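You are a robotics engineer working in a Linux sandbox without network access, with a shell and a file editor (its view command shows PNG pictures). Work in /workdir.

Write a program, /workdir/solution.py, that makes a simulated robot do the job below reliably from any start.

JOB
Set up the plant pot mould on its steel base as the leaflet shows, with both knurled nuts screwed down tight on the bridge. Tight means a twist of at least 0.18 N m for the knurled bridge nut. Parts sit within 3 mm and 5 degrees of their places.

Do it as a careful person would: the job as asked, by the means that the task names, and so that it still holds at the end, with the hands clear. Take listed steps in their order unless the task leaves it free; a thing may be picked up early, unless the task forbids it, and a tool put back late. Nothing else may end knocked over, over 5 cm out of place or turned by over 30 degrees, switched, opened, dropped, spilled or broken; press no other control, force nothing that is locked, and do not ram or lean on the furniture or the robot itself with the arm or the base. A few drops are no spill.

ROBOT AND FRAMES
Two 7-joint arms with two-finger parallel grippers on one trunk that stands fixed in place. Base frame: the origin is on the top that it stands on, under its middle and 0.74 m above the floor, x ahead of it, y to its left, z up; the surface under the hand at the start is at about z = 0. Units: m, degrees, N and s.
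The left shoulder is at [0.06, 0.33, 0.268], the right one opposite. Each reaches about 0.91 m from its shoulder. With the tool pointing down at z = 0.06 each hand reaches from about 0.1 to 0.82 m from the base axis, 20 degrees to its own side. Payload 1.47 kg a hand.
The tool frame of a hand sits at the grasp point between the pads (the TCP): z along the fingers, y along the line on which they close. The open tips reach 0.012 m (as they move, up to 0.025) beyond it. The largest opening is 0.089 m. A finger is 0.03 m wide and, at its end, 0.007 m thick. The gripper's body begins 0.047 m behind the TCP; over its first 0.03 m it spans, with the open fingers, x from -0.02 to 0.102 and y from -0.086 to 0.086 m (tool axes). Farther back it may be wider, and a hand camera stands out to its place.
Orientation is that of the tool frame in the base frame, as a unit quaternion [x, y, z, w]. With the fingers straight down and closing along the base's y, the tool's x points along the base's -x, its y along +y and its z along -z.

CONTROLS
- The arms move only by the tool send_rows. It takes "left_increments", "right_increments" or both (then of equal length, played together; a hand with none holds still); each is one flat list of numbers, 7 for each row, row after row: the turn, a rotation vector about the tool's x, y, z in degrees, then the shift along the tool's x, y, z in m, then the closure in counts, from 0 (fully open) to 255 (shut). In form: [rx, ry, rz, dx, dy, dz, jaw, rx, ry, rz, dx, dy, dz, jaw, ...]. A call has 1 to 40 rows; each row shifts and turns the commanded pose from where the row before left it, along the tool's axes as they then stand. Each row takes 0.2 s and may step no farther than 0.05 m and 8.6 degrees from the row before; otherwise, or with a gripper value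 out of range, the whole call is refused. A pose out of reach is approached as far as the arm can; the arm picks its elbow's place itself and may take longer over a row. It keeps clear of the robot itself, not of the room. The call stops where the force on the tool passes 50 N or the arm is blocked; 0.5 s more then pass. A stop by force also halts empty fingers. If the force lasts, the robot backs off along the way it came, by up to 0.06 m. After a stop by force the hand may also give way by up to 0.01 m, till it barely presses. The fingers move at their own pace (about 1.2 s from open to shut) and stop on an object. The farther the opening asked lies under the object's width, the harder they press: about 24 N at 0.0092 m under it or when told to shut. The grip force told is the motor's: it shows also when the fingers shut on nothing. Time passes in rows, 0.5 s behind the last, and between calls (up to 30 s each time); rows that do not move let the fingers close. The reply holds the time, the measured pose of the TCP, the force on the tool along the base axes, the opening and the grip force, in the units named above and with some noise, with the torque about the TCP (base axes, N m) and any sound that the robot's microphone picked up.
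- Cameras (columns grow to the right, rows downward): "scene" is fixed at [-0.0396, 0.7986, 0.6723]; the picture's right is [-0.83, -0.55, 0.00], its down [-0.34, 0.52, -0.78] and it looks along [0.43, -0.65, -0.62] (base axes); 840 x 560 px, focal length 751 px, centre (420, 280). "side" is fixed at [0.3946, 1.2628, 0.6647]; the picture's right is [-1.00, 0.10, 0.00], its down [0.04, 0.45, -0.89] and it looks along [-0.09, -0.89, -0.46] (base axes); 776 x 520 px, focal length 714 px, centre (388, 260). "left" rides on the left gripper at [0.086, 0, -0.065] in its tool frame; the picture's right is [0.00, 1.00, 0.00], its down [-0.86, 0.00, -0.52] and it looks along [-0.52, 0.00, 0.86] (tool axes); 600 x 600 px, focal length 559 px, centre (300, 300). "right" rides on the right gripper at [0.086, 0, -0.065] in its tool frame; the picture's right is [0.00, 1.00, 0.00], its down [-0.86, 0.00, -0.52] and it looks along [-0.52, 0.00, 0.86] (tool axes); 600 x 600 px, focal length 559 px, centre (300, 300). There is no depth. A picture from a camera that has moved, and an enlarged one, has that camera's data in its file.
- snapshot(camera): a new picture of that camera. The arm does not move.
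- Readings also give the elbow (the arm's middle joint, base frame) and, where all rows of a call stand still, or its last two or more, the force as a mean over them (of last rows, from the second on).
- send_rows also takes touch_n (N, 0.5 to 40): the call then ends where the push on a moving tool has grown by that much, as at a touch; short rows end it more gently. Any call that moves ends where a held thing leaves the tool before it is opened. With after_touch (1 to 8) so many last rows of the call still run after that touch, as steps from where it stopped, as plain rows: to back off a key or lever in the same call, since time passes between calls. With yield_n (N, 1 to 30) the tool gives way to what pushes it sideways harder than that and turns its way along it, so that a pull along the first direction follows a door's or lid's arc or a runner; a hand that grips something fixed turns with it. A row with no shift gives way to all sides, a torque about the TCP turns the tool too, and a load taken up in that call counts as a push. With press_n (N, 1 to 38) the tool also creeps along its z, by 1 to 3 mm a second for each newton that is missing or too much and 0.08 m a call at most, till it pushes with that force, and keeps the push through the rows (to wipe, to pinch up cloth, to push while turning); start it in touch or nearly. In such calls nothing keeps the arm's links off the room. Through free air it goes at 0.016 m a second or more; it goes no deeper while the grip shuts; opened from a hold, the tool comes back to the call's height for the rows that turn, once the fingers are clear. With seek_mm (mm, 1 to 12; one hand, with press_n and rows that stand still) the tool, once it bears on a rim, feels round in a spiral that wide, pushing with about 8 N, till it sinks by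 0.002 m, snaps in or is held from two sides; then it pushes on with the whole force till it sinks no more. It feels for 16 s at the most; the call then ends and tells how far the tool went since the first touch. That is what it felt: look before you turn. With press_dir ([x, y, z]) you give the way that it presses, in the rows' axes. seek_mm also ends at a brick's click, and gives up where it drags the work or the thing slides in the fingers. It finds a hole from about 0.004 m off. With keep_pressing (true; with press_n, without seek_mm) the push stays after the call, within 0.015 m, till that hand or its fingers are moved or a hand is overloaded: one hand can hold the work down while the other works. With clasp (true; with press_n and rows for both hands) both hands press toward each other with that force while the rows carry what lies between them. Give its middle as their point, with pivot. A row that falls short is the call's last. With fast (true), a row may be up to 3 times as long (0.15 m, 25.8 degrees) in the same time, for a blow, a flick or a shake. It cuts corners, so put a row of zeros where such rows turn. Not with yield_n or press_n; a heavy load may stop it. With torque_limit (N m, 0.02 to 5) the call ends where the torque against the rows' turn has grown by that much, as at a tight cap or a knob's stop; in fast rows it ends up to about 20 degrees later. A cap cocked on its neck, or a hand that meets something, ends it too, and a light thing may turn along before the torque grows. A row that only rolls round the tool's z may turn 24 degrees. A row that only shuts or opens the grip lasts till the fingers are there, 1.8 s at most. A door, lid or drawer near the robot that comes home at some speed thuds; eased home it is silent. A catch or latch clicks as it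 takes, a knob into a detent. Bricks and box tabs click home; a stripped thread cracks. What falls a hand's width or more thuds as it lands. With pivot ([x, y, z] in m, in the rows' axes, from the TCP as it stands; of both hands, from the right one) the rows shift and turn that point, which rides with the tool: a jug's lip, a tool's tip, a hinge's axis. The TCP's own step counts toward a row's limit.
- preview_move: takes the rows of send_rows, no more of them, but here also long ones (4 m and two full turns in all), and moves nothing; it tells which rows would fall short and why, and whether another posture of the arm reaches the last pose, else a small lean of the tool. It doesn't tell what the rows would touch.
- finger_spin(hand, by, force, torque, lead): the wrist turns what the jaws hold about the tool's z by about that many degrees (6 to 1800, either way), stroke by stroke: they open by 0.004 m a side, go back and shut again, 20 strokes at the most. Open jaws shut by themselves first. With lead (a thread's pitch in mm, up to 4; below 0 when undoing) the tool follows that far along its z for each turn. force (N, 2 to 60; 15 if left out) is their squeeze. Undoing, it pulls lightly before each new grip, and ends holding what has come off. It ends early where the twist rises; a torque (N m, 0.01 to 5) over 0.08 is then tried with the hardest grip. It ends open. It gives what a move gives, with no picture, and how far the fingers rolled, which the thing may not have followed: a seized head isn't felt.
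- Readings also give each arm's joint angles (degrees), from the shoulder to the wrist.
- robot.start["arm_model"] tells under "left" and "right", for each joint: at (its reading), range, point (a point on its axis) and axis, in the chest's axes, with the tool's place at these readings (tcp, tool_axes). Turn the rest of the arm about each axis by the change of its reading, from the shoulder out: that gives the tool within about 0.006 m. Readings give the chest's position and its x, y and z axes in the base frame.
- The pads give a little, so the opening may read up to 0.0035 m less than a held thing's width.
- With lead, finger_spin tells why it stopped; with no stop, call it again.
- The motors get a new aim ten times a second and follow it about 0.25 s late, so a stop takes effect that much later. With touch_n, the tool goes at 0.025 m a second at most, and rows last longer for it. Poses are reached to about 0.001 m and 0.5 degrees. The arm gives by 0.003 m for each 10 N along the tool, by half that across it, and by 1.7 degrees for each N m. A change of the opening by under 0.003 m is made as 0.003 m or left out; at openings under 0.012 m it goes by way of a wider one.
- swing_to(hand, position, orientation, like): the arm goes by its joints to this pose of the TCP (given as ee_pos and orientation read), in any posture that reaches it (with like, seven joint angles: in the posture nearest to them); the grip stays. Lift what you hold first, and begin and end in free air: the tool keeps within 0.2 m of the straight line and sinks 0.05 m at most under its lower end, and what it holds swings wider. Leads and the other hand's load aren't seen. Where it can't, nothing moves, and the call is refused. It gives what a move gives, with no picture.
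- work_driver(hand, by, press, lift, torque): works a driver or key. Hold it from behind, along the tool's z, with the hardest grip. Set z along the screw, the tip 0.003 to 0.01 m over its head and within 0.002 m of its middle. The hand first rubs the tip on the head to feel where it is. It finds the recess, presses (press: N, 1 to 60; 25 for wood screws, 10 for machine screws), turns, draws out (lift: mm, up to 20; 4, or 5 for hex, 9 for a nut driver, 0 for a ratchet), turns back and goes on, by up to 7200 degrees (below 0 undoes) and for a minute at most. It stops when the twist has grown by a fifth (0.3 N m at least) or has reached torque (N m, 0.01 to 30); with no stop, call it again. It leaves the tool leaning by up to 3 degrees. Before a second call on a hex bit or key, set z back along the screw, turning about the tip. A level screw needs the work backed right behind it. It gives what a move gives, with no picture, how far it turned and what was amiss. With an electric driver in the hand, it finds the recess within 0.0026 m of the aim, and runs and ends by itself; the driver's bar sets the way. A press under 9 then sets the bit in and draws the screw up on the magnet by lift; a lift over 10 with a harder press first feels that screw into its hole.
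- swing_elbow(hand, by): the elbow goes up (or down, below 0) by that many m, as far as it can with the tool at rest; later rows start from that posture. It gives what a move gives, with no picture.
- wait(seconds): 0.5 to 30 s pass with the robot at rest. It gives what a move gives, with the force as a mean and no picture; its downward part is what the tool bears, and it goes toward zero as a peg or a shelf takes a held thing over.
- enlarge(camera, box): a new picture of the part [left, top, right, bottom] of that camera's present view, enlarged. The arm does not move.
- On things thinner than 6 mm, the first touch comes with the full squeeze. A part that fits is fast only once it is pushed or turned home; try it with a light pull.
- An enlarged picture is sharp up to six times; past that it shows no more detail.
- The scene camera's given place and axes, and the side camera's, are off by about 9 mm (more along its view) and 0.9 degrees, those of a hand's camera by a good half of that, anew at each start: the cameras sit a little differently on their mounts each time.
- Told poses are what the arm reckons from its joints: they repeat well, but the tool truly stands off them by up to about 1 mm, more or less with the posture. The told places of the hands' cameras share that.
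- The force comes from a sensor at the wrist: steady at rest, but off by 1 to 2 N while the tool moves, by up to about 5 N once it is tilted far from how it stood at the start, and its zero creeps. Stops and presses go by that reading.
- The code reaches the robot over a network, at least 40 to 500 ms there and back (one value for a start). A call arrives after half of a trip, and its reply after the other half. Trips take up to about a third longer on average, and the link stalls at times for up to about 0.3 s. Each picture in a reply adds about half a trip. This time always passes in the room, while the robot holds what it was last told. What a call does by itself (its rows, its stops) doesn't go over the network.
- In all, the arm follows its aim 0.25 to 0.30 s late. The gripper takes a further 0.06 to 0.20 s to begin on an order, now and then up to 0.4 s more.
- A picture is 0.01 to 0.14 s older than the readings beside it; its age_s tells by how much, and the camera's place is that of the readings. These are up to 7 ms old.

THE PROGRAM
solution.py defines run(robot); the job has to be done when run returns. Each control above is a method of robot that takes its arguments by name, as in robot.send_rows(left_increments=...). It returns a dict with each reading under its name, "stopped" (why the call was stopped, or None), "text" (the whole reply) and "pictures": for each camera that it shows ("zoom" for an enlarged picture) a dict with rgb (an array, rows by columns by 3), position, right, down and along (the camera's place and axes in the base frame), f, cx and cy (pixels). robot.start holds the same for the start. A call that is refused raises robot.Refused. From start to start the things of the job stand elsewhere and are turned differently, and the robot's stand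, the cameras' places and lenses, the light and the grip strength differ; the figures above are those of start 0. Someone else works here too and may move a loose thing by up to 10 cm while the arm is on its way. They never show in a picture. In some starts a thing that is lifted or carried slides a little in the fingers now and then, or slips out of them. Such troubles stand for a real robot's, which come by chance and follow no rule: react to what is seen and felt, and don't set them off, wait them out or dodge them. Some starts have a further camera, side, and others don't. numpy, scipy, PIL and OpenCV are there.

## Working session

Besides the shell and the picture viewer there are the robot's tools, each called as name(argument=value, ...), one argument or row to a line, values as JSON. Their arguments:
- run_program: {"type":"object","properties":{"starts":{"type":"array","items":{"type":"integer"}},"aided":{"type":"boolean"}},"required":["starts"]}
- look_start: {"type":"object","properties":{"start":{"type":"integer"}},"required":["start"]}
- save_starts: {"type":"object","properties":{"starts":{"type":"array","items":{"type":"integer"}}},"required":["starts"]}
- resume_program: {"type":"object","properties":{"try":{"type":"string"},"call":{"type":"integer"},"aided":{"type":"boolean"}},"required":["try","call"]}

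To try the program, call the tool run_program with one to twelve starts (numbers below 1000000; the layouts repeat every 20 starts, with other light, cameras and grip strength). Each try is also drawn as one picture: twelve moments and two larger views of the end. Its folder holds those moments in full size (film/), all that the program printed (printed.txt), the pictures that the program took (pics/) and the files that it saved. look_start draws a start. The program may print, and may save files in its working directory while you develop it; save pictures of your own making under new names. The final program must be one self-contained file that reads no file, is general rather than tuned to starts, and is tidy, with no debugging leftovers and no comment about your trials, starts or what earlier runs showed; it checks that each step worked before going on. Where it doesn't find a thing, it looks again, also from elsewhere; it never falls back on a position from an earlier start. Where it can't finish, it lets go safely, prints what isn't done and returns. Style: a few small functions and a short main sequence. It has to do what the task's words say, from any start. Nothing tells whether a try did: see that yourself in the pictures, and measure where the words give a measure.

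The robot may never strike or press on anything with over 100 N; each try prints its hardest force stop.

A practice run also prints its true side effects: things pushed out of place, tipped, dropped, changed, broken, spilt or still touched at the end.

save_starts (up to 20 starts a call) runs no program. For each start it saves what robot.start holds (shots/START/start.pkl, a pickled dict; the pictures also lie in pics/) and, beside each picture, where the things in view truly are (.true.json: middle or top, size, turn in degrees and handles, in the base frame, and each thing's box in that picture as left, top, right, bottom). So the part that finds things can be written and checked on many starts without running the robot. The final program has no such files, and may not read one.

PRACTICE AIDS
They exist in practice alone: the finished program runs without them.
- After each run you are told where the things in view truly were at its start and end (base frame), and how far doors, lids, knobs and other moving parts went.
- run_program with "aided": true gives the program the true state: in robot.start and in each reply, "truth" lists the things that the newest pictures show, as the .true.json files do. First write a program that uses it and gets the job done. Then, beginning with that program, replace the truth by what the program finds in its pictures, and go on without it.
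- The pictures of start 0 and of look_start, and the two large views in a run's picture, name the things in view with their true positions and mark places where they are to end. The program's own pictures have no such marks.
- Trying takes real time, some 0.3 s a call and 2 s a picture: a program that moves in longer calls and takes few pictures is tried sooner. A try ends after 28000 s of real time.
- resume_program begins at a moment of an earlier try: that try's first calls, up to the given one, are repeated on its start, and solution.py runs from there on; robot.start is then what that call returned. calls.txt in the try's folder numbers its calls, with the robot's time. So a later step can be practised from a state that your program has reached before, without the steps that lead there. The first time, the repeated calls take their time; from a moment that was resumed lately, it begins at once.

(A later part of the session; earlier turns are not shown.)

View /workdir/runs/053_start100/film.png

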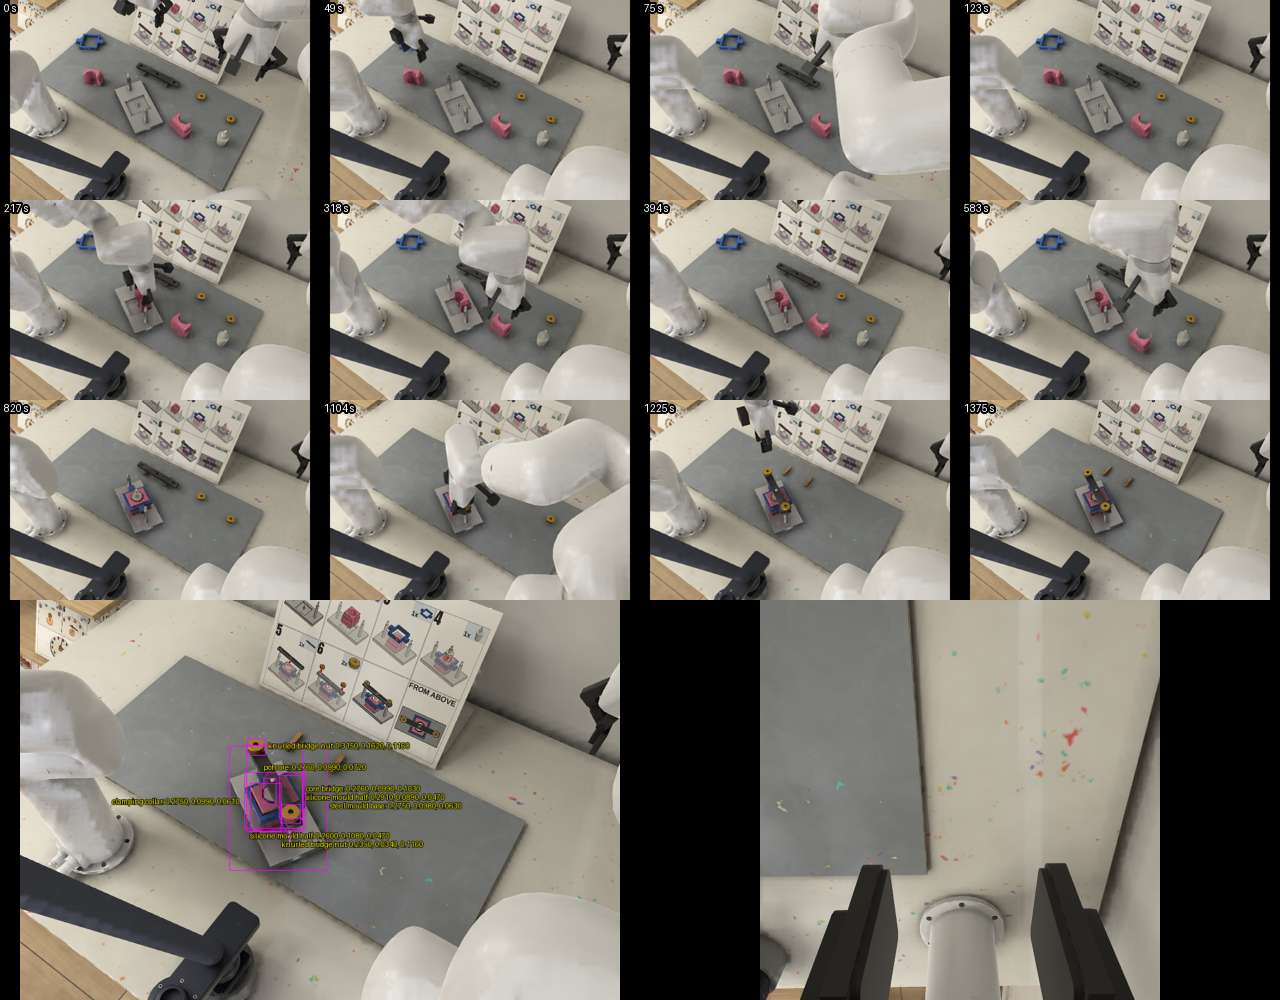

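run_program(
  starts=[112,113,114,115,116,117,118,119],
)

```text
start 112: the program ran to its end; ended at 779 s after 287 calls; force stops 0; side effects: none; picture: runs/054_start112/film.png
truly, at the start (base frame, m): steel mould base middle [0.249, 0.145, 0.063], turned 76.0 degrees; silicone mould half middle [0.279, 0.306, 0.037], turned -70.0 degrees; silicone mould half middle [0.279, -0.074, 0.037], turned 75.0 degrees; clamping collar middle [0.435, 0.425, 0.017], turned -14.0 degrees; pot core middle [0.47, -0.153, 0.05], turned -68.0 degrees; core bridge middle [0.429, 0.116, 0.025], turned -90.0 degrees; knurled bridge nut middle [0.374, -0.057, 0.016], turned 104.0 degrees; knurled bridge nut middle [0.397, -0.213, 0.016], turned -155.0 degrees; pot mould work board middle [0.339, 0.116, 0.01], turned -90.0 degrees; pot mould leaflet middle [0.629, 0.135, 0.133], turned -89.0 degrees
truly, at the end (base frame, m): steel mould base middle [0.249, 0.145, 0.063], turned 76.0 degrees; silicone mould half middle [0.267, 0.141, 0.047], turned -104.0 degrees; silicone mould half middle [0.232, 0.15, 0.047], turned 76.0 degrees; clamping collar middle [0.249, 0.146, 0.061], turned -104.0 degrees; pot core middle [0.249, 0.145, 0.072], turned -22.0 degrees; core bridge middle [0.249, 0.145, 0.103], turned -104.0 degrees; knurled bridge nut middle [0.23, 0.072, 0.116], turned 153.0 degrees; knurled bridge nut middle [0.268, 0.218, 0.116], turned -106.0 degrees; pot mould leaflet middle [0.629, 0.135, 0.133], turned -89.0 degrees; pot mould work board middle [0.339, 0.116, 0.01], turned -90.0 degrees
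The mould is set up.

start 113: the program ran to its end; ended at 776 s after 286 calls; force stops 0; side effects: none; picture: runs/054_start113/film.png
truly, at the start (base frame, m): steel mould base middle [0.241, 0.103, 0.063], turned -160.0 degrees; silicone mould half middle [0.278, 0.346, 0.037], turned -70.0 degrees; silicone mould half middle [0.279, -0.034, 0.037], turned 75.0 degrees; clamping collar middle [0.327, 0.485, 0.017], turned -26.0 degrees; pot core middle [0.336, -0.18, 0.05], turned -75.0 degrees; core bridge middle [0.429, 0.157, 0.025], turned -90.0 degrees; knurled bridge nut middle [0.383, 0.147, 0.016], turned 91.0 degrees; knurled bridge nut middle [0.426, -0.177, 0.016], turned -13.0 degrees; pot mould work board middle [0.339, 0.156, 0.01], turned -90.0 degrees; pot mould leaflet middle [0.624, 0.166, 0.133], turned -90.0 degrees
truly, at the end (base frame, m): steel mould base middle [0.241, 0.103, 0.063], turned -160.0 degrees; silicone mould half middle [0.247, 0.086, 0.047], turned -160.0 degrees; silicone mould half middle [0.235, 0.12, 0.047], turned 20.0 degrees; clamping collar middle [0.24, 0.103, 0.061], turned 20.0 degrees; pot core middle [0.241, 0.103, 0.072], turned -25.0 degrees; core bridge middle [0.241, 0.103, 0.103], turned 20.0 degrees; knurled bridge nut middle [0.312, 0.128, 0.116], turned 58.0 degrees; knurled bridge nut middle [0.17, 0.078, 0.116], turned 41.0 degrees; pot mould leaflet middle [0.624, 0.166, 0.133], turned -90.0 degrees; pot mould work board middle [0.339, 0.156, 0.01], turned -90.0 degrees
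The mould is set up.

start 114: the program ran to its end; ended at 951 s after 325 calls; force stops 0; side effects: none; picture: runs/054_start114/film.png
truly, at the start (base frame, m): steel mould base middle [0.199, 0.165, 0.061], turned -19.0 degrees; silicone mould half middle [0.279, 0.306, 0.037], turned -70.0 degrees; silicone mould half middle [0.279, -0.074, 0.037], turned 75.0 degrees; clamping collar middle [0.453, 0.364, 0.017], turned -88.0 degrees; pot core middle [0.368, -0.24, 0.05], turned -103.0 degrees; core bridge middle [0.429, 0.116, 0.025], turned -90.0 degrees; knurled bridge nut middle [0.486, 0.057, 0.016], turned 172.0 degrees; knurled bridge nut middle [0.49, -0.125, 0.016], turned 127.0 degrees; pot mould work board middle [0.339, 0.116, 0.01], turned -90.0 degrees; pot mould leaflet middle [0.63, 0.106, 0.133], turned -91.0 degrees
truly, at the end (base frame, m): steel mould base middle [0.199, 0.112, 0.061], turned -17.0 degrees; silicone mould half middle [0.193, 0.094, 0.046], turned 163.0 degrees; silicone mould half middle [0.204, 0.129, 0.046], turned -17.0 degrees; clamping collar middle [0.198, 0.112, 0.06], turned 163.0 degrees; pot core middle [0.198, 0.112, 0.07], turned -61.0 degrees; core bridge middle [0.198, 0.112, 0.102], turned -17.0 degrees; knurled bridge nut middle [0.126, 0.134, 0.113], turned -10.0 degrees; knurled bridge nut middle [0.269, 0.089, 0.116], turned 43.0 degrees; pot mould leaflet middle [0.63, 0.106, 0.133], turned -91.0 degrees; pot mould work board middle [0.339, 0.116, 0.01], turned -90.0 degrees
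The mould is set up.

start 115: the program ran to its end; ended at 1026 s after 383 calls; force stops 0; side effects: none; picture: runs/054_start115/film.png
truly, at the start (base frame, m): steel mould base middle [0.201, 0.065, 0.063], turned 84.0 degrees; silicone mould half middle [0.279, 0.256, 0.037], turned -70.0 degrees; silicone mould half middle [0.279, -0.124, 0.037], turned 75.0 degrees; clamping collar middle [0.345, 0.407, 0.017], turned 173.0 degrees; pot core middle [0.305, -0.256, 0.05], turned 76.0 degrees; core bridge middle [0.429, 0.066, 0.025], turned -90.0 degrees; knurled bridge nut middle [0.474, 0.145, 0.016], turned -152.0 degrees; knurled bridge nut middle [0.368, -0.169, 0.016], turned 18.0 degrees; pot mould work board middle [0.339, 0.066, 0.01], turned -90.0 degrees; pot mould leaflet middle [0.633, -0.006, 0.133], turned -90.0 degrees
truly, at the end (base frame, m): steel mould base middle [0.201, 0.065, 0.063], turned 84.0 degrees; silicone mould half middle [0.219, 0.063, 0.047], turned -96.0 degrees; silicone mould half middle [0.183, 0.067, 0.047], turned 83.0 degrees; clamping collar middle [0.201, 0.065, 0.061], turned 83.0 degrees; pot core middle [0.201, 0.066, 0.072], turned 160.0 degrees; core bridge middle [0.201, 0.066, 0.103], turned -96.0 degrees; knurled bridge nut middle [0.193, -0.009, 0.116], turned 107.0 degrees; knurled bridge nut middle [0.209, 0.14, 0.116], turned 77.0 degrees
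Looking again: the half isn't in the fingers.
Looking again: the nut isn't in the fingers.
The mould is set up.

start 116: the program ran to its end; ended at 1590 s after 600 calls; force stops 0; side effects: none; picture: runs/054_start116/film.png
truly, at the start (base frame, m): steel mould base middle [0.266, 0.172, 0.063], turned 166.0 degrees; silicone mould half middle [0.279, 0.306, 0.037], turned -70.0 degrees; silicone mould half middle [0.279, -0.074, 0.037], turned 75.0 degrees; clamping collar middle [0.358, 0.427, 0.017], turned 140.0 degrees; pot core middle [0.39, -0.215, 0.05], turned -79.0 degrees; core bridge middle [0.429, 0.116, 0.025], turned -90.0 degrees; knurled bridge nut middle [0.475, -0.038, 0.016], turned 9.0 degrees; knurled bridge nut middle [0.329, -0.181, 0.016], turned 126.0 degrees; pot mould work board middle [0.339, 0.116, 0.01], turned -90.0 degrees; pot mould leaflet middle [0.629, 0.113, 0.133], turned -88.0 degrees
truly, at the end (base frame, m): steel mould base middle [0.266, 0.172, 0.063], turned 166.0 degrees; silicone mould half middle [0.261, 0.155, 0.047], turned 165.0 degrees; silicone mould half middle [0.27, 0.19, 0.047], turned -15.0 degrees; clamping collar middle [0.266, 0.173, 0.061], turned 165.0 degrees; pot core middle [0.266, 0.172, 0.072], turned -33.0 degrees; core bridge middle [0.266, 0.173, 0.103], turned 166.0 degrees; knurled bridge nut middle [0.339, 0.153, 0.116], turned 126.0 degrees; knurled bridge nut middle [0.193, 0.191, 0.116], turned -175.0 degrees
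Looking again: the bridge isn't in the fingers.
Looking again: the nut isn't in the fingers.
Looking again: the nut isn't in the fingers.
Looking again: the nut isn't in the fingers.
The mould is set up.

start 117: the program ran to its end; ended at 920 s after 315 calls; force stops 0; side effects: none; picture: runs/054_start117/film.png
truly, at the start (base frame, m): steel mould base middle [0.277, 0.048, 0.063], turned -4.0 degrees; silicone mould half middle [0.279, 0.306, 0.037], turned -70.0 degrees; silicone mould half middle [0.279, -0.074, 0.037], turned 75.0 degrees; clamping collar middle [0.421, 0.446, 0.017], turned 93.0 degrees; pot core middle [0.44, -0.209, 0.05], turned -8.0 degrees; core bridge middle [0.429, 0.116, 0.025], turned -90.0 degrees; knurled bridge nut middle [0.496, 0.244, 0.016], turned 110.0 degrees; knurled bridge nut middle [0.308, -0.216, 0.016], turned -104.0 degrees; pot mould leaflet middle [0.624, 0.116, 0.133], turned -90.0 degrees; pot mould work board middle [0.339, 0.116, 0.01], turned -90.0 degrees
truly, at the end (base frame, m): steel mould base middle [0.277, 0.048, 0.063], turned -4.0 degrees; silicone mould half middle [0.276, 0.03, 0.047], turned 176.0 degrees; silicone mould half middle [0.278, 0.066, 0.047], turned -4.0 degrees; clamping collar middle [0.277, 0.048, 0.061], turned -4.0 degrees; pot core middle [0.277, 0.048, 0.072], turned 18.0 degrees; core bridge middle [0.277, 0.048, 0.103], turned -3.0 degrees; knurled bridge nut middle [0.352, 0.043, 0.116], turned 139.0 degrees; knurled bridge nut middle [0.202, 0.053, 0.116], turned -71.0 degrees
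Looking again: the half isn't where it was.
The mould is set up.

start 118: the program ran to its end; ended at 1369 s after 412 calls; force stops 0; side effects: none; picture: runs/054_start118/film.png
truly, at the start (base frame, m): steel mould base middle [0.178, 0.242, 0.061], turned 91.0 degrees; silicone mould half middle [0.279, 0.306, 0.037], turned -70.0 degrees; silicone mould half middle [0.279, -0.074, 0.037], turned 75.0 degrees; clamping collar middle [0.449, 0.367, 0.017], turned -64.0 degrees; pot core middle [0.329, -0.185, 0.05], turned -142.0 degrees; core bridge middle [0.429, 0.116, 0.025], turned -90.0 degrees; knurled bridge nut middle [0.378, -0.027, 0.016], turned 126.0 degrees; knurled bridge nut middle [0.333, 0.026, 0.016], turned 178.0 degrees; pot mould work board middle [0.339, 0.116, 0.01], turned -90.0 degrees; pot mould leaflet middle [0.637, 0.08, 0.133], turned -90.0 degrees
truly, at the end (base frame, m): steel mould base middle [0.178, 0.102, 0.061], turned 97.0 degrees; silicone mould half middle [0.196, 0.104, 0.047], turned -83.0 degrees; silicone mould half middle [0.161, 0.099, 0.045], turned 97.0 degrees; clamping collar middle [0.178, 0.102, 0.06], turned -83.0 degrees; pot core middle [0.176, 0.102, 0.07], turned -104.0 degrees; core bridge middle [0.175, 0.102, 0.102], turned -83.0 degrees; knurled bridge nut middle [0.165, 0.176, 0.114], turned 92.0 degrees; knurled bridge nut middle [0.184, 0.027, 0.116], turned -180.0 degrees; pot mould leaflet middle [0.637, 0.08, 0.133], turned -90.0 degrees; pot mould work board middle [0.339, 0.116, 0.01], turned -90.0 degrees
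Looking again: the nut isn't in the fingers.
The mould is set up.

start 119: the program ran to its end; ended at 863 s after 320 calls; force stops 0; side effects: none; picture: runs/054_start119/film.png
truly, at the start (base frame, m): steel mould base middle [0.263, 0.12, 0.063], turned -171.0 degrees; silicone mould half middle [0.279, 0.306, 0.037], turned -70.0 degrees; silicone mould half middle [0.279, -0.074, 0.037], turned 75.0 degrees; clamping collar middle [0.378, 0.442, 0.017], turned -113.0 degrees; pot core middle [0.389, -0.232, 0.05], turned -169.0 degrees; core bridge middle [0.429, 0.116, 0.025], turned -90.0 degrees; knurled bridge nut middle [0.453, -0.031, 0.016], turned 125.0 degrees; knurled bridge nut middle [0.479, -0.16, 0.016], turned -22.0 degrees; pot mould work board middle [0.339, 0.116, 0.01], turned -90.0 degrees; pot mould leaflet middle [0.63, 0.102, 0.133], turned -91.0 degrees
truly, at the end (base frame, m): steel mould base middle [0.263, 0.12, 0.063], turned -170.0 degrees; silicone mould half middle [0.266, 0.103, 0.047], turned -170.0 degrees; silicone mould half middle [0.259, 0.139, 0.047], turned 10.0 degrees; clamping collar middle [0.262, 0.121, 0.061], turned -170.0 degrees; pot core middle [0.263, 0.121, 0.072], turned -129.0 degrees; core bridge middle [0.263, 0.121, 0.103], turned 10.0 degrees; knurled bridge nut middle [0.337, 0.133, 0.116], turned 136.0 degrees; knurled bridge nut middle [0.189, 0.108, 0.116], turned 21.0 degrees
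Looking again: the collar isn't where it was.
The mould is set up.
```

View /workdir/runs/054_start116/film.png

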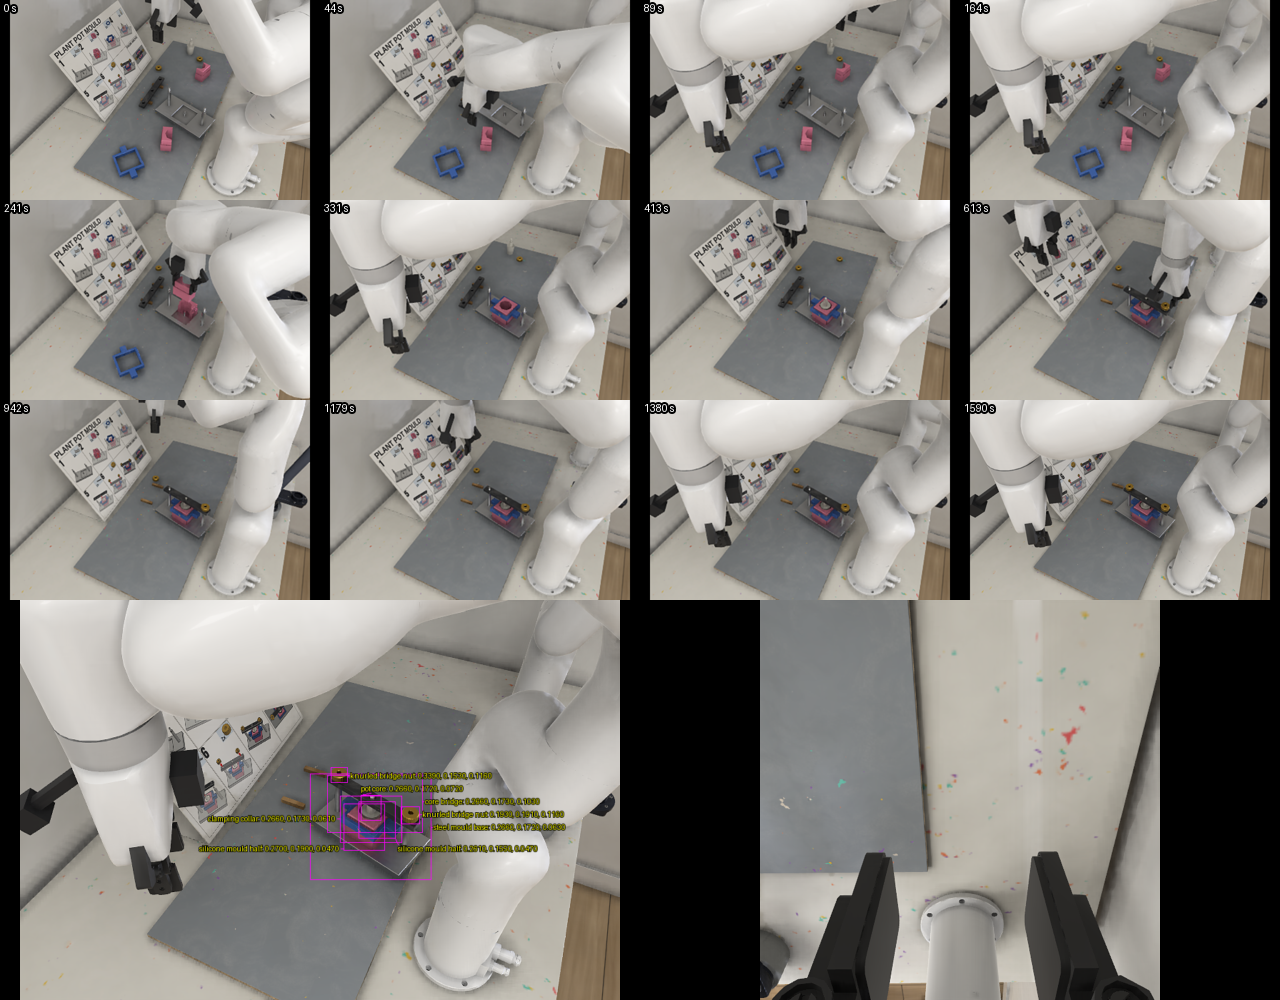

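View /workdir/runs/054_start118/film.png

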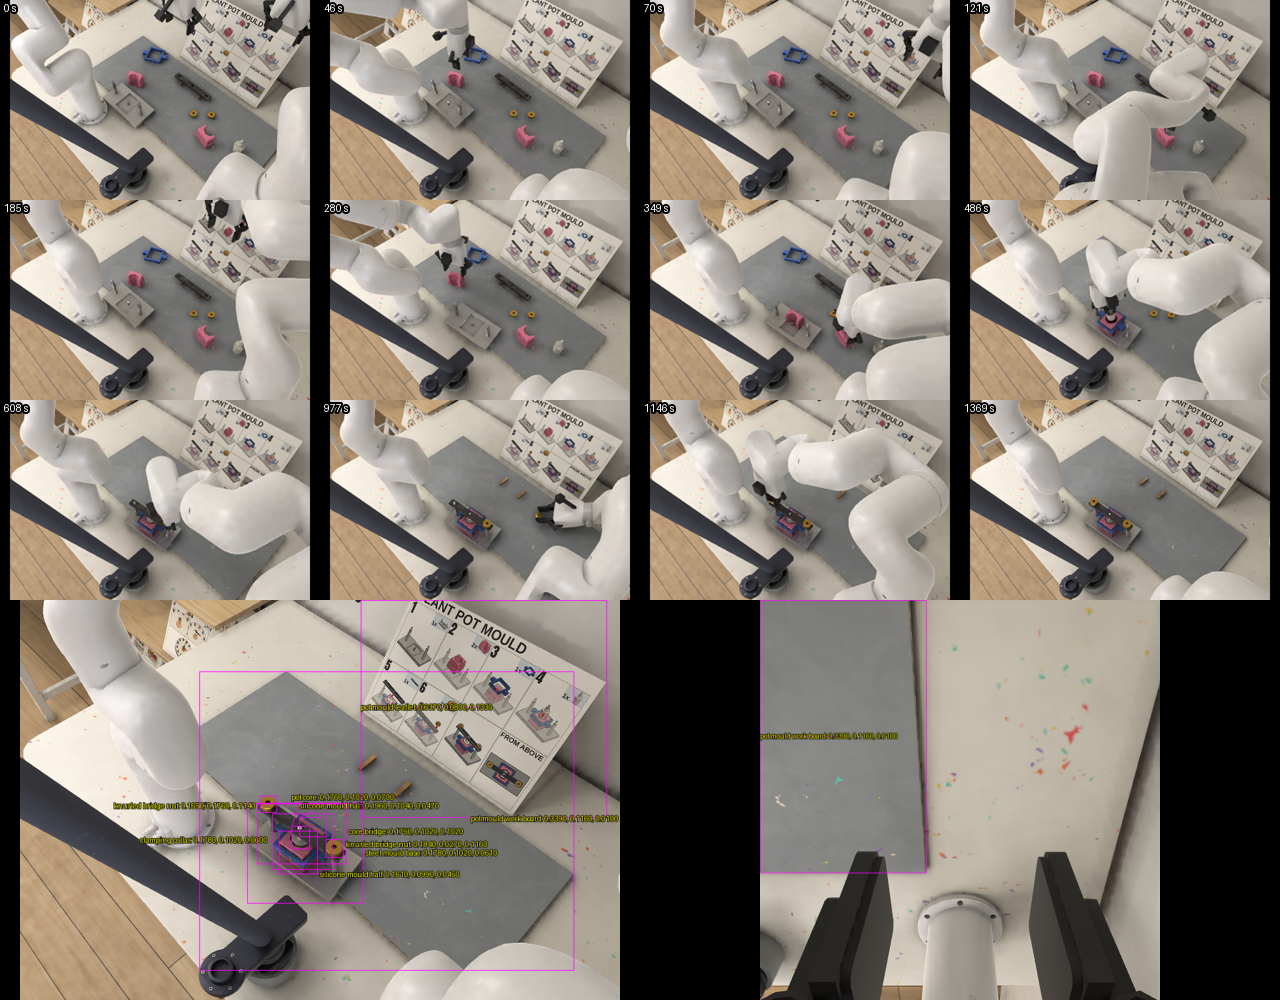

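```bash
cd /workdir; cat src/d_task.py
```

```text
# ---------------------------------------------------------------- the parts

THREAD = 0.007          # how far a nut goes down its stud
ROUND = range(0, 360, 30)


def seat(x, z, yaws):
    """A place on the base, as all the poses that are the same to its part."""
    return [pose((x * MM, 0, z * MM)) @ spin(yaw) for yaw in yaws]


SEATS = {"half": [seat(0, 10, [0]), seat(0, 10, [180])], "collar": [seat(0, 44, (0, 180))],
         "core": [seat(0, 22, ROUND)], "bridge": [seat(0, 88, (0, 180))],
         "nut": [seat(75, 100, ROUND), seat(-75, 100, ROUND)]}

# The offsets from its seat (mm) at which a part's aim is checked on its way in.
WAY_IN = {"half": [(0, 4, 126), (0, 4, 64), (0, 3, 8)], "collar": [(0, 0, 92), (0, 0, 30)],
          "core": [(0, 0, 114), (0, 0, 50), (0, 0, 14)], "bridge": [(0, 35, 48), (0, 0, 27)],
          "nut": [(0, 0, 36), (0, 0, 14)]}

# How a part may come to rest when it is dropped, as turns about its x and y.
FALLS = {"half": [(90, 0), (-90, 0), (0, 90), (0, -90), (180, 0)], "collar": [(20, 0), (0, 20), (55, 0), (35, 35)],
         "core": [(45, 0), (90, 0)], "bridge": [(45, 0), (90, 0)], "nut": [(45, 0), (90, 0), (135, 0), (180, 0)]}

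# Where else it can be gripped then: a point between the pads, the turns that bring y onto the closing line, the width.
ALONG_X, ALONG_Y, ALONG_Z = [(0, 0, 90), (0, 0, -90)], [(0, 0, 0), (0, 0, 180)], [(90, 0, 0), (-90, 0, 0)]
ACROSS = [(0, 0, yaw) for yaw in ROUND]
GRIPS = {"half": [((0, 18, 26), ALONG_X, 64), ((26, 18, 26), ALONG_Y, 36), ((-26, 18, 26), ALONG_Y, 36)],
         "collar": [((0, 0, 8), ALONG_Y, 82), ((46, 0, 8), ALONG_Y, 20), ((-46, 0, 8), ALONG_Y, 20)],
         "core": [((0, 0, 42), ACROSS, 36)], "nut": [((0, 0, 7), ACROSS, 28), ((0, 0, 7), ALONG_Z, 14)],
         "bridge": [((x, 0, 7), ALONG_Y, 24) for x in (0, 35, -35)] + [((20, y, 6), ALONG_Z, 12) for y in (6, -6)]}


class Thing:
    """What a thing looks like and how it is held: the fingertips' place and gap (mm), and the hand's yaws."""

    def __init__(self, name, shape, colour, yaws, spot=(0, 0, 0), width=30, holds=(), levels=(BOARD, 0)):
        self.name, self.shape, self.colour, self.yaws = name, shape, colour, yaws
        self.width, self.leans, self.pose, self.taken_at = width * MM, [0], None, None
        self.seat = self.lookout = None     # once mounted: its seat, and the arm and pose it was checked from
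        self.leeway = [3, 3, 0.7, 0.7, 0.7, 3]
        self.levels = list(levels) + [BOARD + seats[0][2, 3] for seats in SEATS.get(name, ())[:1]]
        self.grasps = [pose(np.array(spot) * MM) @ rise(tip_reach(self.width)) @ spin(yaw) @ DOWN for yaw in holds]
        inside = shape.cloud[shape.gaps(shape.cloud) < -0.9 * MM]
        self.middle, self.body = inside.mean(0), np.random.default_rng(0).permutation(inside)[:30]
        self.falls = [[self.resting(spin(yaw) @ pose(turn=(*fall, 0))) for yaw in range(0, 360, yaws.step)]
                      for fall in [(0, 0)] + FALLS.get(name, [])]

    def resting(self, T):
        """The thing turned like T, at rest on the plane z = 0 with its middle over the origin."""
        return pose((*-apply(T, self.middle)[:2], -self.shape.lowest(T))) @ T

    def keep_way_round(self):
        """From now on, don't look for it with its two ends swapped."""
        yaw = round(yaw_of(self.pose))
        self.yaws = range(yaw - 40, yaw + 41, self.yaws.step)


def the_parts():
    """The loose parts in the leaflet's order."""
    def half():
        return Thing("half", half_shape(), "pink", range(0, 360, 10), (0, 20, 36), 58, (90, 270))

    def nut():
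        return Thing("nut", nut_shape(), "brass", range(0, 1, 30), (0, 0, 2.5), 28, ROUND, (BOARD, 0, BOARD + 0.1 + THREAD))
    return [half(), half(),
            Thing("collar", collar_shape(), "blue", range(0, 180, 6), (0, 0, 3), 82, (0, 180)),
            Thing("core", core_shape(), "white", range(0, 1, 10), (0, 0, 48), 16, ROUND),
            Thing("bridge", bridge_shape(), "dark", range(0, 180, 4), (0, 0, 2), 24, (0, 180), (BOARD + 0.01, BOARD, 0)),
            nut(), nut()]


# ---------------------------------------------------------------- the work place

class Bench:
    """The two arms and where everything stands."""

    def __init__(self, robot):
        self.arms = [Arm(robot, "left"), Arm(robot, "right")]
        self.board = Thing("board", board_shape(), "any", range(0, 1, 360))
        self.base = Thing("base", base_shape(), "any", range(0, 180, 4), (0, 0, 11.5), 10, range(45, 360, 90), [BOARD])
        self.base.leans = (0, -1.5, -3, -4.5)      # it may hang over the board's near edge
        self.parts = the_parts()
        columns = [((0, 0), 45, 0)] + [(arm.shoulder[:2], 65, 0) for arm in self.arms]
        columns += [(arm.shoulder[:2] - (0, 0.07 * np.sign(arm.shoulder[1])), 50, 210) for arm in self.arms]
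        wall = grid(0.3, 0.02, np.eye(3)[::2]) + (0.3, WALL, 0.3)
        self.fixed = np.vstack([wall] + [circle(0, z, r, 32) * MM + (*foot, 0)
                                         for foot, r, low in columns for z in range(low, 350, 20)])
        self.errand, self.setbacks = None, []       # the arm and pose last gone for, and those that ended in trouble

    @property
    def loose(self):
        return [part for part in self.parts if part.seat is None]

    @property
    def mounted(self):
        return [part for part in self.parts if part.seat is not None]

    def set_seat(self, part, seat):
        """From now on count a part as one with the base or, with no seat, as loose."""
        part.seat, self.base.shape = seat, base_shape()
        for part in self.mounted:
            self.base.shape.join(part.shape, part.seat)

    def free_seats(self, part):
        return [seats for seats in SEATS[part.name] if not any(other.seat is T for other in self.mounted for T in seats)]

    def others(self, thing):
        return [t for t in [self.base] + self.loose if t is not thing and t.pose is not None]

    def obstacles(self, thing):
        return np.vstack([apply(t.pose, t.shape.cloud) for t in self.others(thing) + [self.board]] + [self.fixed])

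    def handy(self, T, spare=0.0):
        """Whether T lies well within the reach of both hands."""
        return all(0.255 + spare < arm.radius(T) < 0.61 - spare for arm in self.arms)

    def over_floor(self, points):
        """How high the lowest of the points is over the board, or over the table beside it."""
        x, y, z = apply(inv(self.board.pose), points).T
        return (z + BOARD * ((abs(x) > 0.173) | (abs(y) > 0.403))).min()

    def free_spot(self, thing, stances, near, suits):
        """The spot on the board nearest to a pose that suits and leaves the thing room; a handy one if there is any."""
        obstacles = self.obstacles(thing)
        spots = [pose(apply(self.board.pose, shift)) for shift in grid((0.12, 0.3), 0.01)]
        for spot in sorted(spots, key=lambda spot: distance(spot, near) + (not self.handy(spot, 0.01))):
            around = obstacles[norm(obstacles - spot[:3, 3], axis=1) < 0.2]
            for T in (spot @ stance for stance in stances):
                if thing.shape.gaps(apply(inv(T), around)).min(initial=1) > 0.028 and suits(T):
                    return T
        raise Trouble(f"there is no room for the {thing.name}")

    def park(self, arm, room_for=None):
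        """Stand an arm aside: the left one turns outward unless the other is or has to come close to its foot."""
        right = [T for T in (self.arms[1].aim, room_for) if T is not None]
        outward = arm.side == "left" and min(map(arm.radius, right)) > 0.29
        T = arm.over(0.37, 35, 0.33) if outward else arm.over(0.45 if arm.side == "left" else 0.37, 0, 0.33)
        if distance(arm.aim, T) > 0.01:
            arm.lift()
            arm.swing(T)

    def go_to(self, arm, T):
        """Bring a hand to a pose that is clear of everything, or near it, with the other arm out of its way."""
        self.errand, other = (arm, T), self.arms[arm is self.arms[0]]
        self.park(other, T)
        arm.lift()
        if other.radius(arm.aim) < 0.2:         # leave the other arm's foot before turning
            arm.move(other.beyond(arm.aim, 0.27), step=0.02)
        if arm.load:
            arm.carry(T)
        else:
            arm.swing(other.beyond(T, 0.19))

    def burden(self, arm, T, thing, rolls=(0,), width=None):
        """How awkward it is to hold a thing at the tool pose T and roll it; infinite where it can't be done."""
        hand = hand_shape(opening_for(width or thing.width))
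        cramped = arm.radius(T @ rise(-0.2)) < 0.21 or arm.side == "left" and T[1, 3] < -0.15
        if cramped or arm.radius(T) > 0.675 or self.over_floor(apply(T, hand.cloud)) < 1.5 * MM:
            return np.inf
        if self.base.shape.gaps(apply(inv(self.base.pose) @ T, hand.corners)).min() < MM:
            return np.inf
        joints = arm.posture(T)
        if joints is None or joints[6] + max(rolls) > 172 or arm.posture(at_height(T, TRAVEL)) is None:
            return np.inf
        obstacles, wrist = self.obstacles(thing), arm.forward(joints)[1][5]
        around = apply(inv(T), obstacles)
        around = around[norm(around[:, :2], axis=1) < 0.13]
        room = min(wrist[2] - 0.09, norm(obstacles[obstacles[:, 2] < 0.13] - wrist, axis=1).min() - 0.07,
                   *(hand.gaps(apply(spin(-roll), around)).min(initial=1) for roll in rolls))
        squeeze = np.inf if room < MM else 4 * max(0, 1 - room / 0.012)
        failures = sum(1 / (1 + (norm(turn_of(inv(T) @ F)) / 20) ** 2) for other, F in self.setbacks
                       if other is arm and norm((T - F)[:2, 3]) < 0.05)
        return ((arm.radius(T @ rise(-0.2)) - 0.42) / 0.2) ** 2 + (joints[6] / 140) ** 4 + squeeze + 5 ** failures - 1

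    def best_seat(self, arm, part, grasp):
        """The least awkward free seat for a part held like this: (burden, pose on the base)."""
        rolls = (0, 45, 90) if part.name == "nut" else (0,)
        return min(((self.burden(arm, self.base.pose @ T @ grasp, part, rolls), T)
                    for seats in self.free_seats(part) for T in seats), key=lambda option: option[0])

    def nearest_seat(self, part):
        """The free seat that a part lies nearest to, and the part's pose in it."""
        return min(((T, inv(self.base.pose @ T) @ part.pose) for seats in self.free_seats(part) for T in seats),
                   key=lambda option: norm(option[1] - np.eye(4)))

    def seated(self, part):
        """Whether a part is in a seat, or a nut on its way there."""
        error = self.nearest_seat(part)[1]
        return norm(error[:2, 3]) < 8 * MM and abs(error[2, 3]) < THREAD + 4 * MM and tilt_of(error) < 5

    def stands(self, part):
        error = inv(at_rest(part, part.pose, self.others(part))) @ part.pose
        return abs(error[2, 3]) < 4 * MM and tilt_of(error) < 5


# ---------------------------------------------------------------- finding things

CLEAR, PLAUSIBLE = 0.33, 0.27      # how well a thing has to suit a view: anywhere, and where it is expected
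WORK_PLACE = np.array([(0.34, 0.1), (0.2, 0.5)])      # its middle, and how far it extends either way
TABLE = np.array([(0.3, 0.075), (0.275, 0.575)])        # the same for where a dropped part may get to
GLANCES = (0, 40, -40)  # turns of the hand for one look at the work place after another


def overview(bench, arm, turn):
    """Pictures of this arm's side of the work place."""
    for y in (0.42, 0.18) if arm.side == "left" else (-0.15, 0.06):
        bench.go_to(arm, pose((0.47, y, 0.33)) @ spin(180 + turn) @ DOWN)
        if arm.closure:
            arm.set_gap(WIDEST)
        yield arm.look()


def look_round(bench, arm, part, T):
    """Pictures from three sides, as the hand rolls about the tool pose T."""
    bench.go_to(arm, at_height(T @ spin(-120), max(T[2, 3], TRAVEL)))
    arm.set_gap(opening_for(part.width))
    for roll in (-120, 0, 120):
        if arm.move(T @ spin(roll)):
            raise Trouble(f"the hand was stopped over the {part.name}")
        yield arm.look()


def candidates(bench, thing, views, stances, middle, reach, height=0.0):
    """Likely places for a thing, other than where its twin is seen, as (rating, pose, view)."""
    twins = [t for t in bench.parts if t.name == thing.name and t is not thing and t.pose is not None]
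    return [(rating, T, view) for view in views for rating, T in scan(view, thing, stances, middle, reach, height)
            if rating > 0.3 and view.hidden(apply(T, thing.body), twins, 3 * MM).mean() < 0.5]


def confirm(bench, thing, found):
    """Take the best of the (rating, pose, view) for an upright thing's pose, if it bears a closer look."""
    tried = [(*settle(view, thing, T, bench.others(thing)), rating) for rating, T, view in found]
    quality, T, _ = max(tried, key=lambda t: t[0] * t[2], default=(0, None, 0))
    if quality > CLEAR:
        thing.pose = T
    return quality > CLEAR


def guess(thing, views, poses):
    return [(0.8, T, view) for T in poses for view in views if view.shows(apply(T, thing.body)).mean() > 0.7]


def find(bench, thing, views, middle, reach, poses=()):
    """Search the views for an upright thing within reach of a point and at the given poses; tells whether it is there."""
    found = candidates(bench, thing, views, [spin(yaw) for yaw in thing.yaws], middle, reach)
    return confirm(bench, thing, leading(found, 6) + guess(thing, views, poses))


def examine(bench, part, T):
    """See from close by whether a part is near T, and how it lies."""
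    place, looks = pose(apply(T, part.middle)), []
    ground = BOARD + max(0, part.shape.lowest(T) - part.levels[0])
    for arm, slant, away in itertools.product(bench.arms, (0, 20, -20, -40), (0.13, 0.06)[:1 + (part.name == "nut")]):
        T = arm.facing(place) @ pose(turn=(0, slant, 0)) @ rise(-away)
        looks.append((bench.burden(arm, T, part, range(-120, 121, 30)) + abs(slant) / 10 + away * 100, arm, T))
    cost, arm, T = min(looks, key=lambda look: look[0])
    part.pose = None
    if cost < np.inf:
        quality, T = lie_of(list(look_round(bench, arm, part, T)), part, (*place[:2, 3], ground), bench.others(part))
        if part.name in ("collar", "bridge") and tilt_of(T) > 90:      # these are the same either way up
            T = T @ pose(part.middle, (180, 0, 0)) @ pose(-part.middle)
        sunk = np.clip(-bench.over_floor(apply(T, part.shape.corners)), 0, 1.5 * MM)
        part.pose = rise(sunk) @ T if quality > CLEAR else None
    return part.pose is not None


def likely_places(bench, part, views, middle, reach, heights):
    """The three places where a part most likely lies, any way up."""
    found = [option for z in heights for option in candidates(bench, part, views, sum(part.falls, []), middle, reach, z)]
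    places = []
    for _, T, _ in sorted(found, key=lambda option: -option[0]):
        if all(distance(T, place) > 0.07 for place in places):
< truncated lines 277-294 >
...examine(bench, part, T) for T in places())


def locate(bench, view, thing):
    """Bring a thing's pose up to date."""
    quality, T = settle(view, thing, thing.pose, bench.others(thing))
    if quality < PLAUSIBLE:
        raise Trouble(f"the {thing.name} isn't where it was")
    thing.pose = T


def calibrate(bench, arm):
    """Learn how a camera truly sits: seen from three sides, a part's mean place lies on the tool's axis."""
    part = the_parts()[0]
    part.levels = [BOARD + z * MM for z in (0, -5, 5, -10, 10, -15, 15)]      # its distance is not known yet
    part.leeway = [15, 15, 15, 1, 1, 5]
    if not any(find(bench, part, [view], np.array((0.33, view.tool[1, 3])), 0.24)
               for turn in GLANCES for view in overview(bench, arm, turn)):
        raise Trouble(f"the {arm.side} camera sees no mould half")
    middle = arm.facing(part.pose, 0.25) @ spin(GLANCES[len(bench.setbacks) % 3] / 2)
    seen, true, views = [], [], []
    for height in (0.3, 0.15):
        for view in look_round(bench, arm, part, at_height(middle, height)):
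            if not find(bench, part, [view], apply(part.pose, part.middle)[:2], 0.07):
                raise Trouble("the half isn't where it was")
            for _ in range(2):
                part.pose = fit([view], part.shape, part.pose, part.leeway)[0]
            part.keep_way_round()
            views.append(view)
            seen.append((inv(view.camera) @ part.pose)[:3, 3])
        centre = (*np.mean([view.tool[:2, 3] for view in views[-3:]], axis=0), BOARD)
        true += [apply(inv(view.frame), centre) for view in views[-3:]]
    seen_means, true_means = (np.reshape(points, (2, 3, 3)).mean(1) for points in (seen, true))
    axis = np.cross(*((far - near) / norm(far - near) for far, near in (seen_means, true_means)))
    mount = pose(true_means[1], np.degrees(axis)) @ pose(-seen_means[1])
    places = np.array([apply(view.frame @ mount, point) for view, point in zip(views, seen)])
    if np.ptp(places[:, :2], axis=0).max() > 2.5 * MM:
        raise Trouble(f"the {arm.side} camera's pictures disagree")
    arm.mount, arm.calibrated = mount, True


def survey(bench):
    """Find the board, the base and all loose parts; looks again from elsewhere where need be."""
    rounds = ([view for arm in bench.arms for view in overview(bench, arm, turn)] for turn in GLANCES)
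    views, board, base = next(rounds), bench.board, bench.base
    poses = [pose((*WORK_PLACE[0], BOARD)) @ spin(a) for a in range(-6, 7, 2)]
    T = best_of(views, board, poses, grid((0.08, 0.2), 0.008), 0.008)[1]
    board.pose = at_height(fit(views, board.shape, T, [10, 10, 1, 0.1, 0.1, 2], reach=8 * MM)[0], BOARD)
    for part in bench.loose:
        if part.pose is not None and not (bench.stands(part) and confirm(bench, part, guess(part, views, [part.pose]))):
            part.pose = None

    def found(thing):
        if thing is base:
            return find(bench, base, views, *WORK_PLACE, [] if base.pose is None else [base.pose])
        return thing.pose is not None or search(bench, thing, views)
    for thing in [base] + bench.loose:
        while not found(thing):
            more = next(rounds, None)
            if not more:
                raise Trouble(f"the {thing.name} can't be seen")
            views += more
    base.keep_way_round()


# ---------------------------------------------------------------- handling the parts

TILTS = np.array([pose(turn=(x, y, 0)) @ DOWN for x in range(-45, 46, 3) for y in range(-60, 61, 3)
                  if np.hypot(x, y) < 61])      # of the hand


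def choose_grasp(bench, part):
    """The arm and grasp that suit both picking a part up and, if there is one such, seating it."""
    options = []
    for arm in bench.arms:
        seating = None
        for grasp in part.grasps:
            picking = bench.burden(arm, part.pose @ grasp, part)
            if picking < np.inf and part is not bench.base and (seating is None or len(part.yaws) > 1):
                seating = min(bench.best_seat(arm, part, grasp)[0], 100)
            options.append((picking + (seating or 0), arm, grasp))
    burden, arm, grasp = min(options, key=lambda option: option[0])
    if burden == np.inf:
        raise Trouble(f"no hand can get at the {part.name}")
    return arm, grasp


def reach_for(bench, part, arm, grasp):
    """Bring the open fingers round a part, looking at it on the way."""
    bench.go_to(arm, arm.clear(part.pose @ grasp))
    arm.set_gap(opening_for(part.width))
    for height in (apply(part.pose, part.shape.cloud)[:, 2].max() + 0.035, None):
        locate(bench, arm.look(), part)
        T = at_rest(part, part.pose, bench.others(part)) @ grasp
        if arm.lower(T @ rise(T[2, 3] - height) if height else T) > 2 * MM:
            raise Trouble(f"the hand met something on its way to the {part.name}")


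def best_stance(part, grasp, width):
    """The most upright way in which a part held like this can be set down without the hand touching the board."""
    hand = hand_shape(opening_for(width))
    ups = TILTS[:, 2, :3]
    room = (hand.corners @ ups.T).min(0) - (apply(inv(grasp), part.shape.corners) @ ups.T).min(0)
    return part.resting(TILTS[np.argmax(ups @ grasp[2, :3] + np.minimum(room / MM, 1.6) * 100)] @ inv(grasp))


def put_down(bench, arm):
    """Set the held part on the board, as upright as the grip allows."""
    part, grasp = arm.load, arm.grasp
    stance = best_stance(part, grasp, arm.width)
    stances = sorted((spin(yaw) @ stance for yaw in ROUND), key=lambda T: norm(turn_of(inv(T) @ part.taken_at)))
    blocked = []

    def suits(T):
        return all(distance(T, spot) > 0.08 for spot in blocked) and bench.burden(arm, T @ grasp, part, width=arm.width) < 3
    for early in (12 * MM, 40 * MM):            # if it touches early at two spots, it has swung in the fingers
        spot = bench.free_spot(part, stances, part.taken_at, suits)
        bench.go_to(arm, arm.clear(spot @ grasp))
        if arm.lower(rise(-6 * MM) @ spot @ grasp, touch=5) < early:
            return arm.release()
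        blocked.append(spot)
    raise Trouble(f"something is in the way of putting the {part.name} down")


def turning_grasps(part):
    """All ways to grip a part from above as it lies, as (cost, grasp, width); those that right it best cost least."""
    for point, closings, width in GRIPS[part.name]:
        hand = hand_shape(opening_for(width * MM))
        for closing, roll, aside, depth in itertools.product(closings, range(0, 360, 5), (0, 6, -6, 11, -11), (4, 7, 10)):
            tips = pose(np.array(point) * MM, closing) @ pose(turn=(0, roll, 0)) @ pose((aside * MM, 0, depth * MM))
            grasp = tips @ rise(-tip_reach(width * MM))
            slant = tilt_of(part.pose @ grasp @ DOWN)
            if slant < 68 and hand.gaps(apply(inv(grasp), part.shape.cloud)).min() > 2 * MM:
                lean = np.radians(tilt_of(best_stance(part, grasp, width * MM))) * part.middle[2]
                hold = (aside / 6) ** 2 + 20 / depth + (point[0] / 30) ** 2
                yield (lean / 0.005) ** 4 + (slant / 45) ** 2 + hold, grasp, width * MM


def turn_over(bench, part):
    """Take a part as it lies, turn it as far toward upright as one grip allows, and set it on a free spot."""
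    options = []
    for cost, grasp, width in sorted(turning_grasps(part), key=lambda option: option[0]):
        if options and cost > min(option[0] for option in options):
            break
        way_out = [rise(z) @ part.pose @ grasp @ rise(-0.04) for z in (0, 0.03, 0.06)]
        for arm in bench.arms:
            burden = bench.burden(arm, part.pose @ grasp, part, width=width)
            if burden < np.inf and all(bench.burden(arm, T, part, width=width) < np.inf for T in way_out):
                options.append((cost + burden, arm, grasp, width))
    if not options:
        raise Trouble(f"no hand can get at the {part.name}")
    _, arm, grasp, width = min(options, key=lambda option: option[0])
    T = part.pose @ grasp
    bench.go_to(arm, arm.clear(T @ rise(-0.04)))
    arm.set_gap(opening_for(width))
    if arm.lower(T @ rise(-0.04)) or arm.lower(T) > 2 * MM:
        raise Trouble(f"the hand met something on its way to the {part.name}")
    arm.take(part, grasp, width)
    arm.move(T @ rise(-0.04), step=0.008)
    put_down(bench, arm)
    if not examine(bench, part, part.pose):
        raise Trouble(f"the {part.name} isn't where it was put")


def stand_up(bench, part):
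    """See to it that a part stands upright where a hand can take it."""
    for _ in range(5):
        if bench.stands(part) and any(bench.burden(arm, part.pose @ grasp, part) < 10
                                      for arm in bench.arms for grasp in part.grasps):
            return
        turn_over(bench, part)
    raise Trouble(f"the {part.name} won't stand")


def draw_base_near(bench):
    """Slide the empty base by its pin toward where both hands reach it: along the board, as it may catch on its edge."""
    base, obstacles, shift = bench.base, bench.obstacles(bench.base), np.eye(4)

    def room(shift):
        return base.shape.gaps(apply(inv(shift @ base.pose), obstacles)).min()
    for y in np.linspace(0, -base.pose[1, 3], 40):
        if bench.handy(shift @ base.pose, 0.01) or room(pose((0, y, 0))) < min(0.008, room(np.eye(4)) - MM):
            break
        shift = pose((0, y, 0))
    if abs(shift[1, 3]) > 0.012:
        arm, grasp = choose_grasp(bench, base)
        reach_for(bench, base, arm, grasp)
        arm.set_gap(0)
        arm.lower(shift @ arm.aim, step=0.005, touch=16)
        base.pose = arm.pose @ inv(grasp)
        arm.release()
        survey(bench)


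def take_aim(bench, arm):
    """See how the held part lies in the fingers and where the base is."""
    view = arm.look()
    arm.grasp = in_hand(view, arm.load, arm.grasp, [bench.base])
    arm.load.pose = view.tool @ inv(arm.grasp)
    locate(bench, view, bench.base)


def thread_catches(arm):
    """Give the held nut a first turn under a light push; tells whether it then holds against a pull."""
    arm.move(arm.aim @ inv(arm.grasp) @ spin(-90) @ arm.grasp, press_n=4)
    start = arm.pose
    arm.move(rise(5 * MM) @ arm.aim, step=MM, touch_n=5)
    return distance(start, arm.pose) < 2 * MM


def insert(bench, arm, nudge):
    """One try at bringing the held part into a seat, aiming off by the nudge (mm); tells whether it went in."""
    part = arm.load
    burden, seat = bench.best_seat(arm, part, arm.grasp)
    if burden == np.inf:
        raise Trouble(f"the {part.name} has to be taken another way")

    def tool_at(offset):
        return bench.base.pose @ seat @ pose(np.array(offset) * MM) @ arm.grasp
    bench.go_to(arm, tool_at(WAY_IN[part.name][0]))
    for offset in WAY_IN[part.name][1:]:
        take_aim(bench, arm)
        if arm.lower(tool_at(offset)):
            return False
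    take_aim(bench, arm)
    arm.lower(tool_at((*nudge, offset[2] - 2)))
    arm.lower(tool_at((*nudge, -5)), step=0.002, touch=6)
    if part.name == "nut":
        return thread_catches(arm)
    home = tool_at((0, 0, 2.5))[2, 3]
    if arm.pose[2, 3] > home:
        arm.move(arm.aim, press_n=10, seek_mm=3)
    return arm.pose[2, 3] < home


def carry_over(bench, part):
    """Pick a part up and leave it in a seat; returns the arm."""
    stand_up(bench, part)
    arm, grasp = choose_grasp(bench, part)
    reach_for(bench, part, arm, grasp)
    arm.take(part, grasp, part.width)
    if not any(insert(bench, arm, nudge) for nudge in ((0, 0), (0, 0), (1.5, 0), (-1.5, 0), (0, 1.5), (0, -1.5))):
        raise Trouble(f"the {part.name} doesn't go in")
    arm.release()
    return arm


def screw_down(bench, nut):
    """Spin a started nut down till it is tight; returns the arm."""
    holds = [(arm, arm.facing(upright(nut.pose) @ nut.grasps[0])) for arm in bench.arms]
    arm, T = min(holds, key=lambda hold: bench.burden(*hold, nut, (0, 45, 90, 135)))
    reach_for(bench, nut, arm, inv(upright(nut.pose)) @ T)
    for _ in range(5):
        reply = arm.read(arm.robot.finger_spin(hand=arm.side, by=1200, force=15, torque=0.3, lead=1.25))
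        arm.aim = arm.pose
        if "rose to the torque" in reply["text"]:
            arm.release()
            nut.pose = nut.pose @ rise(-THREAD)
            return arm
        if reply["stopped"]:
            break
    raise Trouble("the nut doesn't come tight")


def check_seat(bench, arm, part):
    """Look whether the part under the hand sits in a seat, and count it as mounted if so."""
    view = arm.look()
    locate(bench, view, bench.base)
    locate(bench, view, part)
    seat, error = bench.nearest_seat(part)
    if distance(error, np.eye(4)) > 2.5 * MM or tilt_of(error) > 4:
        raise Trouble(f"the {part.name} doesn't sit right")
    part.lookout = arm, inv(bench.base.pose) @ arm.aim
    bench.set_seat(part, seat)


def mount(bench, part):
    """Put a part in its place on the base, and see that it sits there."""
    if part.name != "nut" or not bench.seated(part):
        arm = carry_over(bench, part)
    if part.name == "nut":
        arm = screw_down(bench, part)
    check_seat(bench, arm, part)
    bench.setbacks.clear()


def check_mould(bench):
    """See that the parts mounted last haven't been knocked out of their seats."""
    for part in [part for part in bench.mounted if part.name == bench.mounted[-1].name != "nut"]:
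        arm, T = part.lookout
        bench.go_to(arm, arm.clear(bench.base.pose @ T))
        arm.set_gap(opening_for(part.width))
        arm.lower(bench.base.pose @ T)
        part.pose = bench.base.pose @ part.seat
        bench.set_seat(part, None)
        check_seat(bench, arm, part)


def empty_hands(bench):
    for arm in bench.arms:
        if arm.load:
            put_down(bench, arm)


def get_ready(bench):
    """From any state: the cameras known, the hands empty, everything found and the mould in order at a good place."""
    for arm in bench.arms:
        if not arm.calibrated:
            calibrate(bench, arm)
    empty_hands(bench)
    survey(bench)
    if not bench.mounted and not bench.handy(bench.base.pose):
        draw_base_near(bench)
    if bench.mounted and not bench.seated(bench.loose[0]):
        stand_up(bench, bench.loose[0])
        check_mould(bench)


def run(robot):
    bench = Bench(robot)
    for _ in range(20):
        try:
            get_ready(bench)
            while bench.loose:
                mount(bench, bench.loose[0])
            break
        except (Trouble, robot.Refused) as why:
            print(f"Looking again: {why}.")
            bench.setbacks.append(bench.errand)
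            bench.loose[0].pose = None
    try:
        empty_hands(bench)
        for arm in bench.arms:
            bench.park(arm)
    except (Trouble, robot.Refused) as why:
        print(f"The hands aren't clear: {why}.")
    print("Not done: " + ", ".join(part.name for part in bench.loose) if bench.loose else "The mould is set up.")
```

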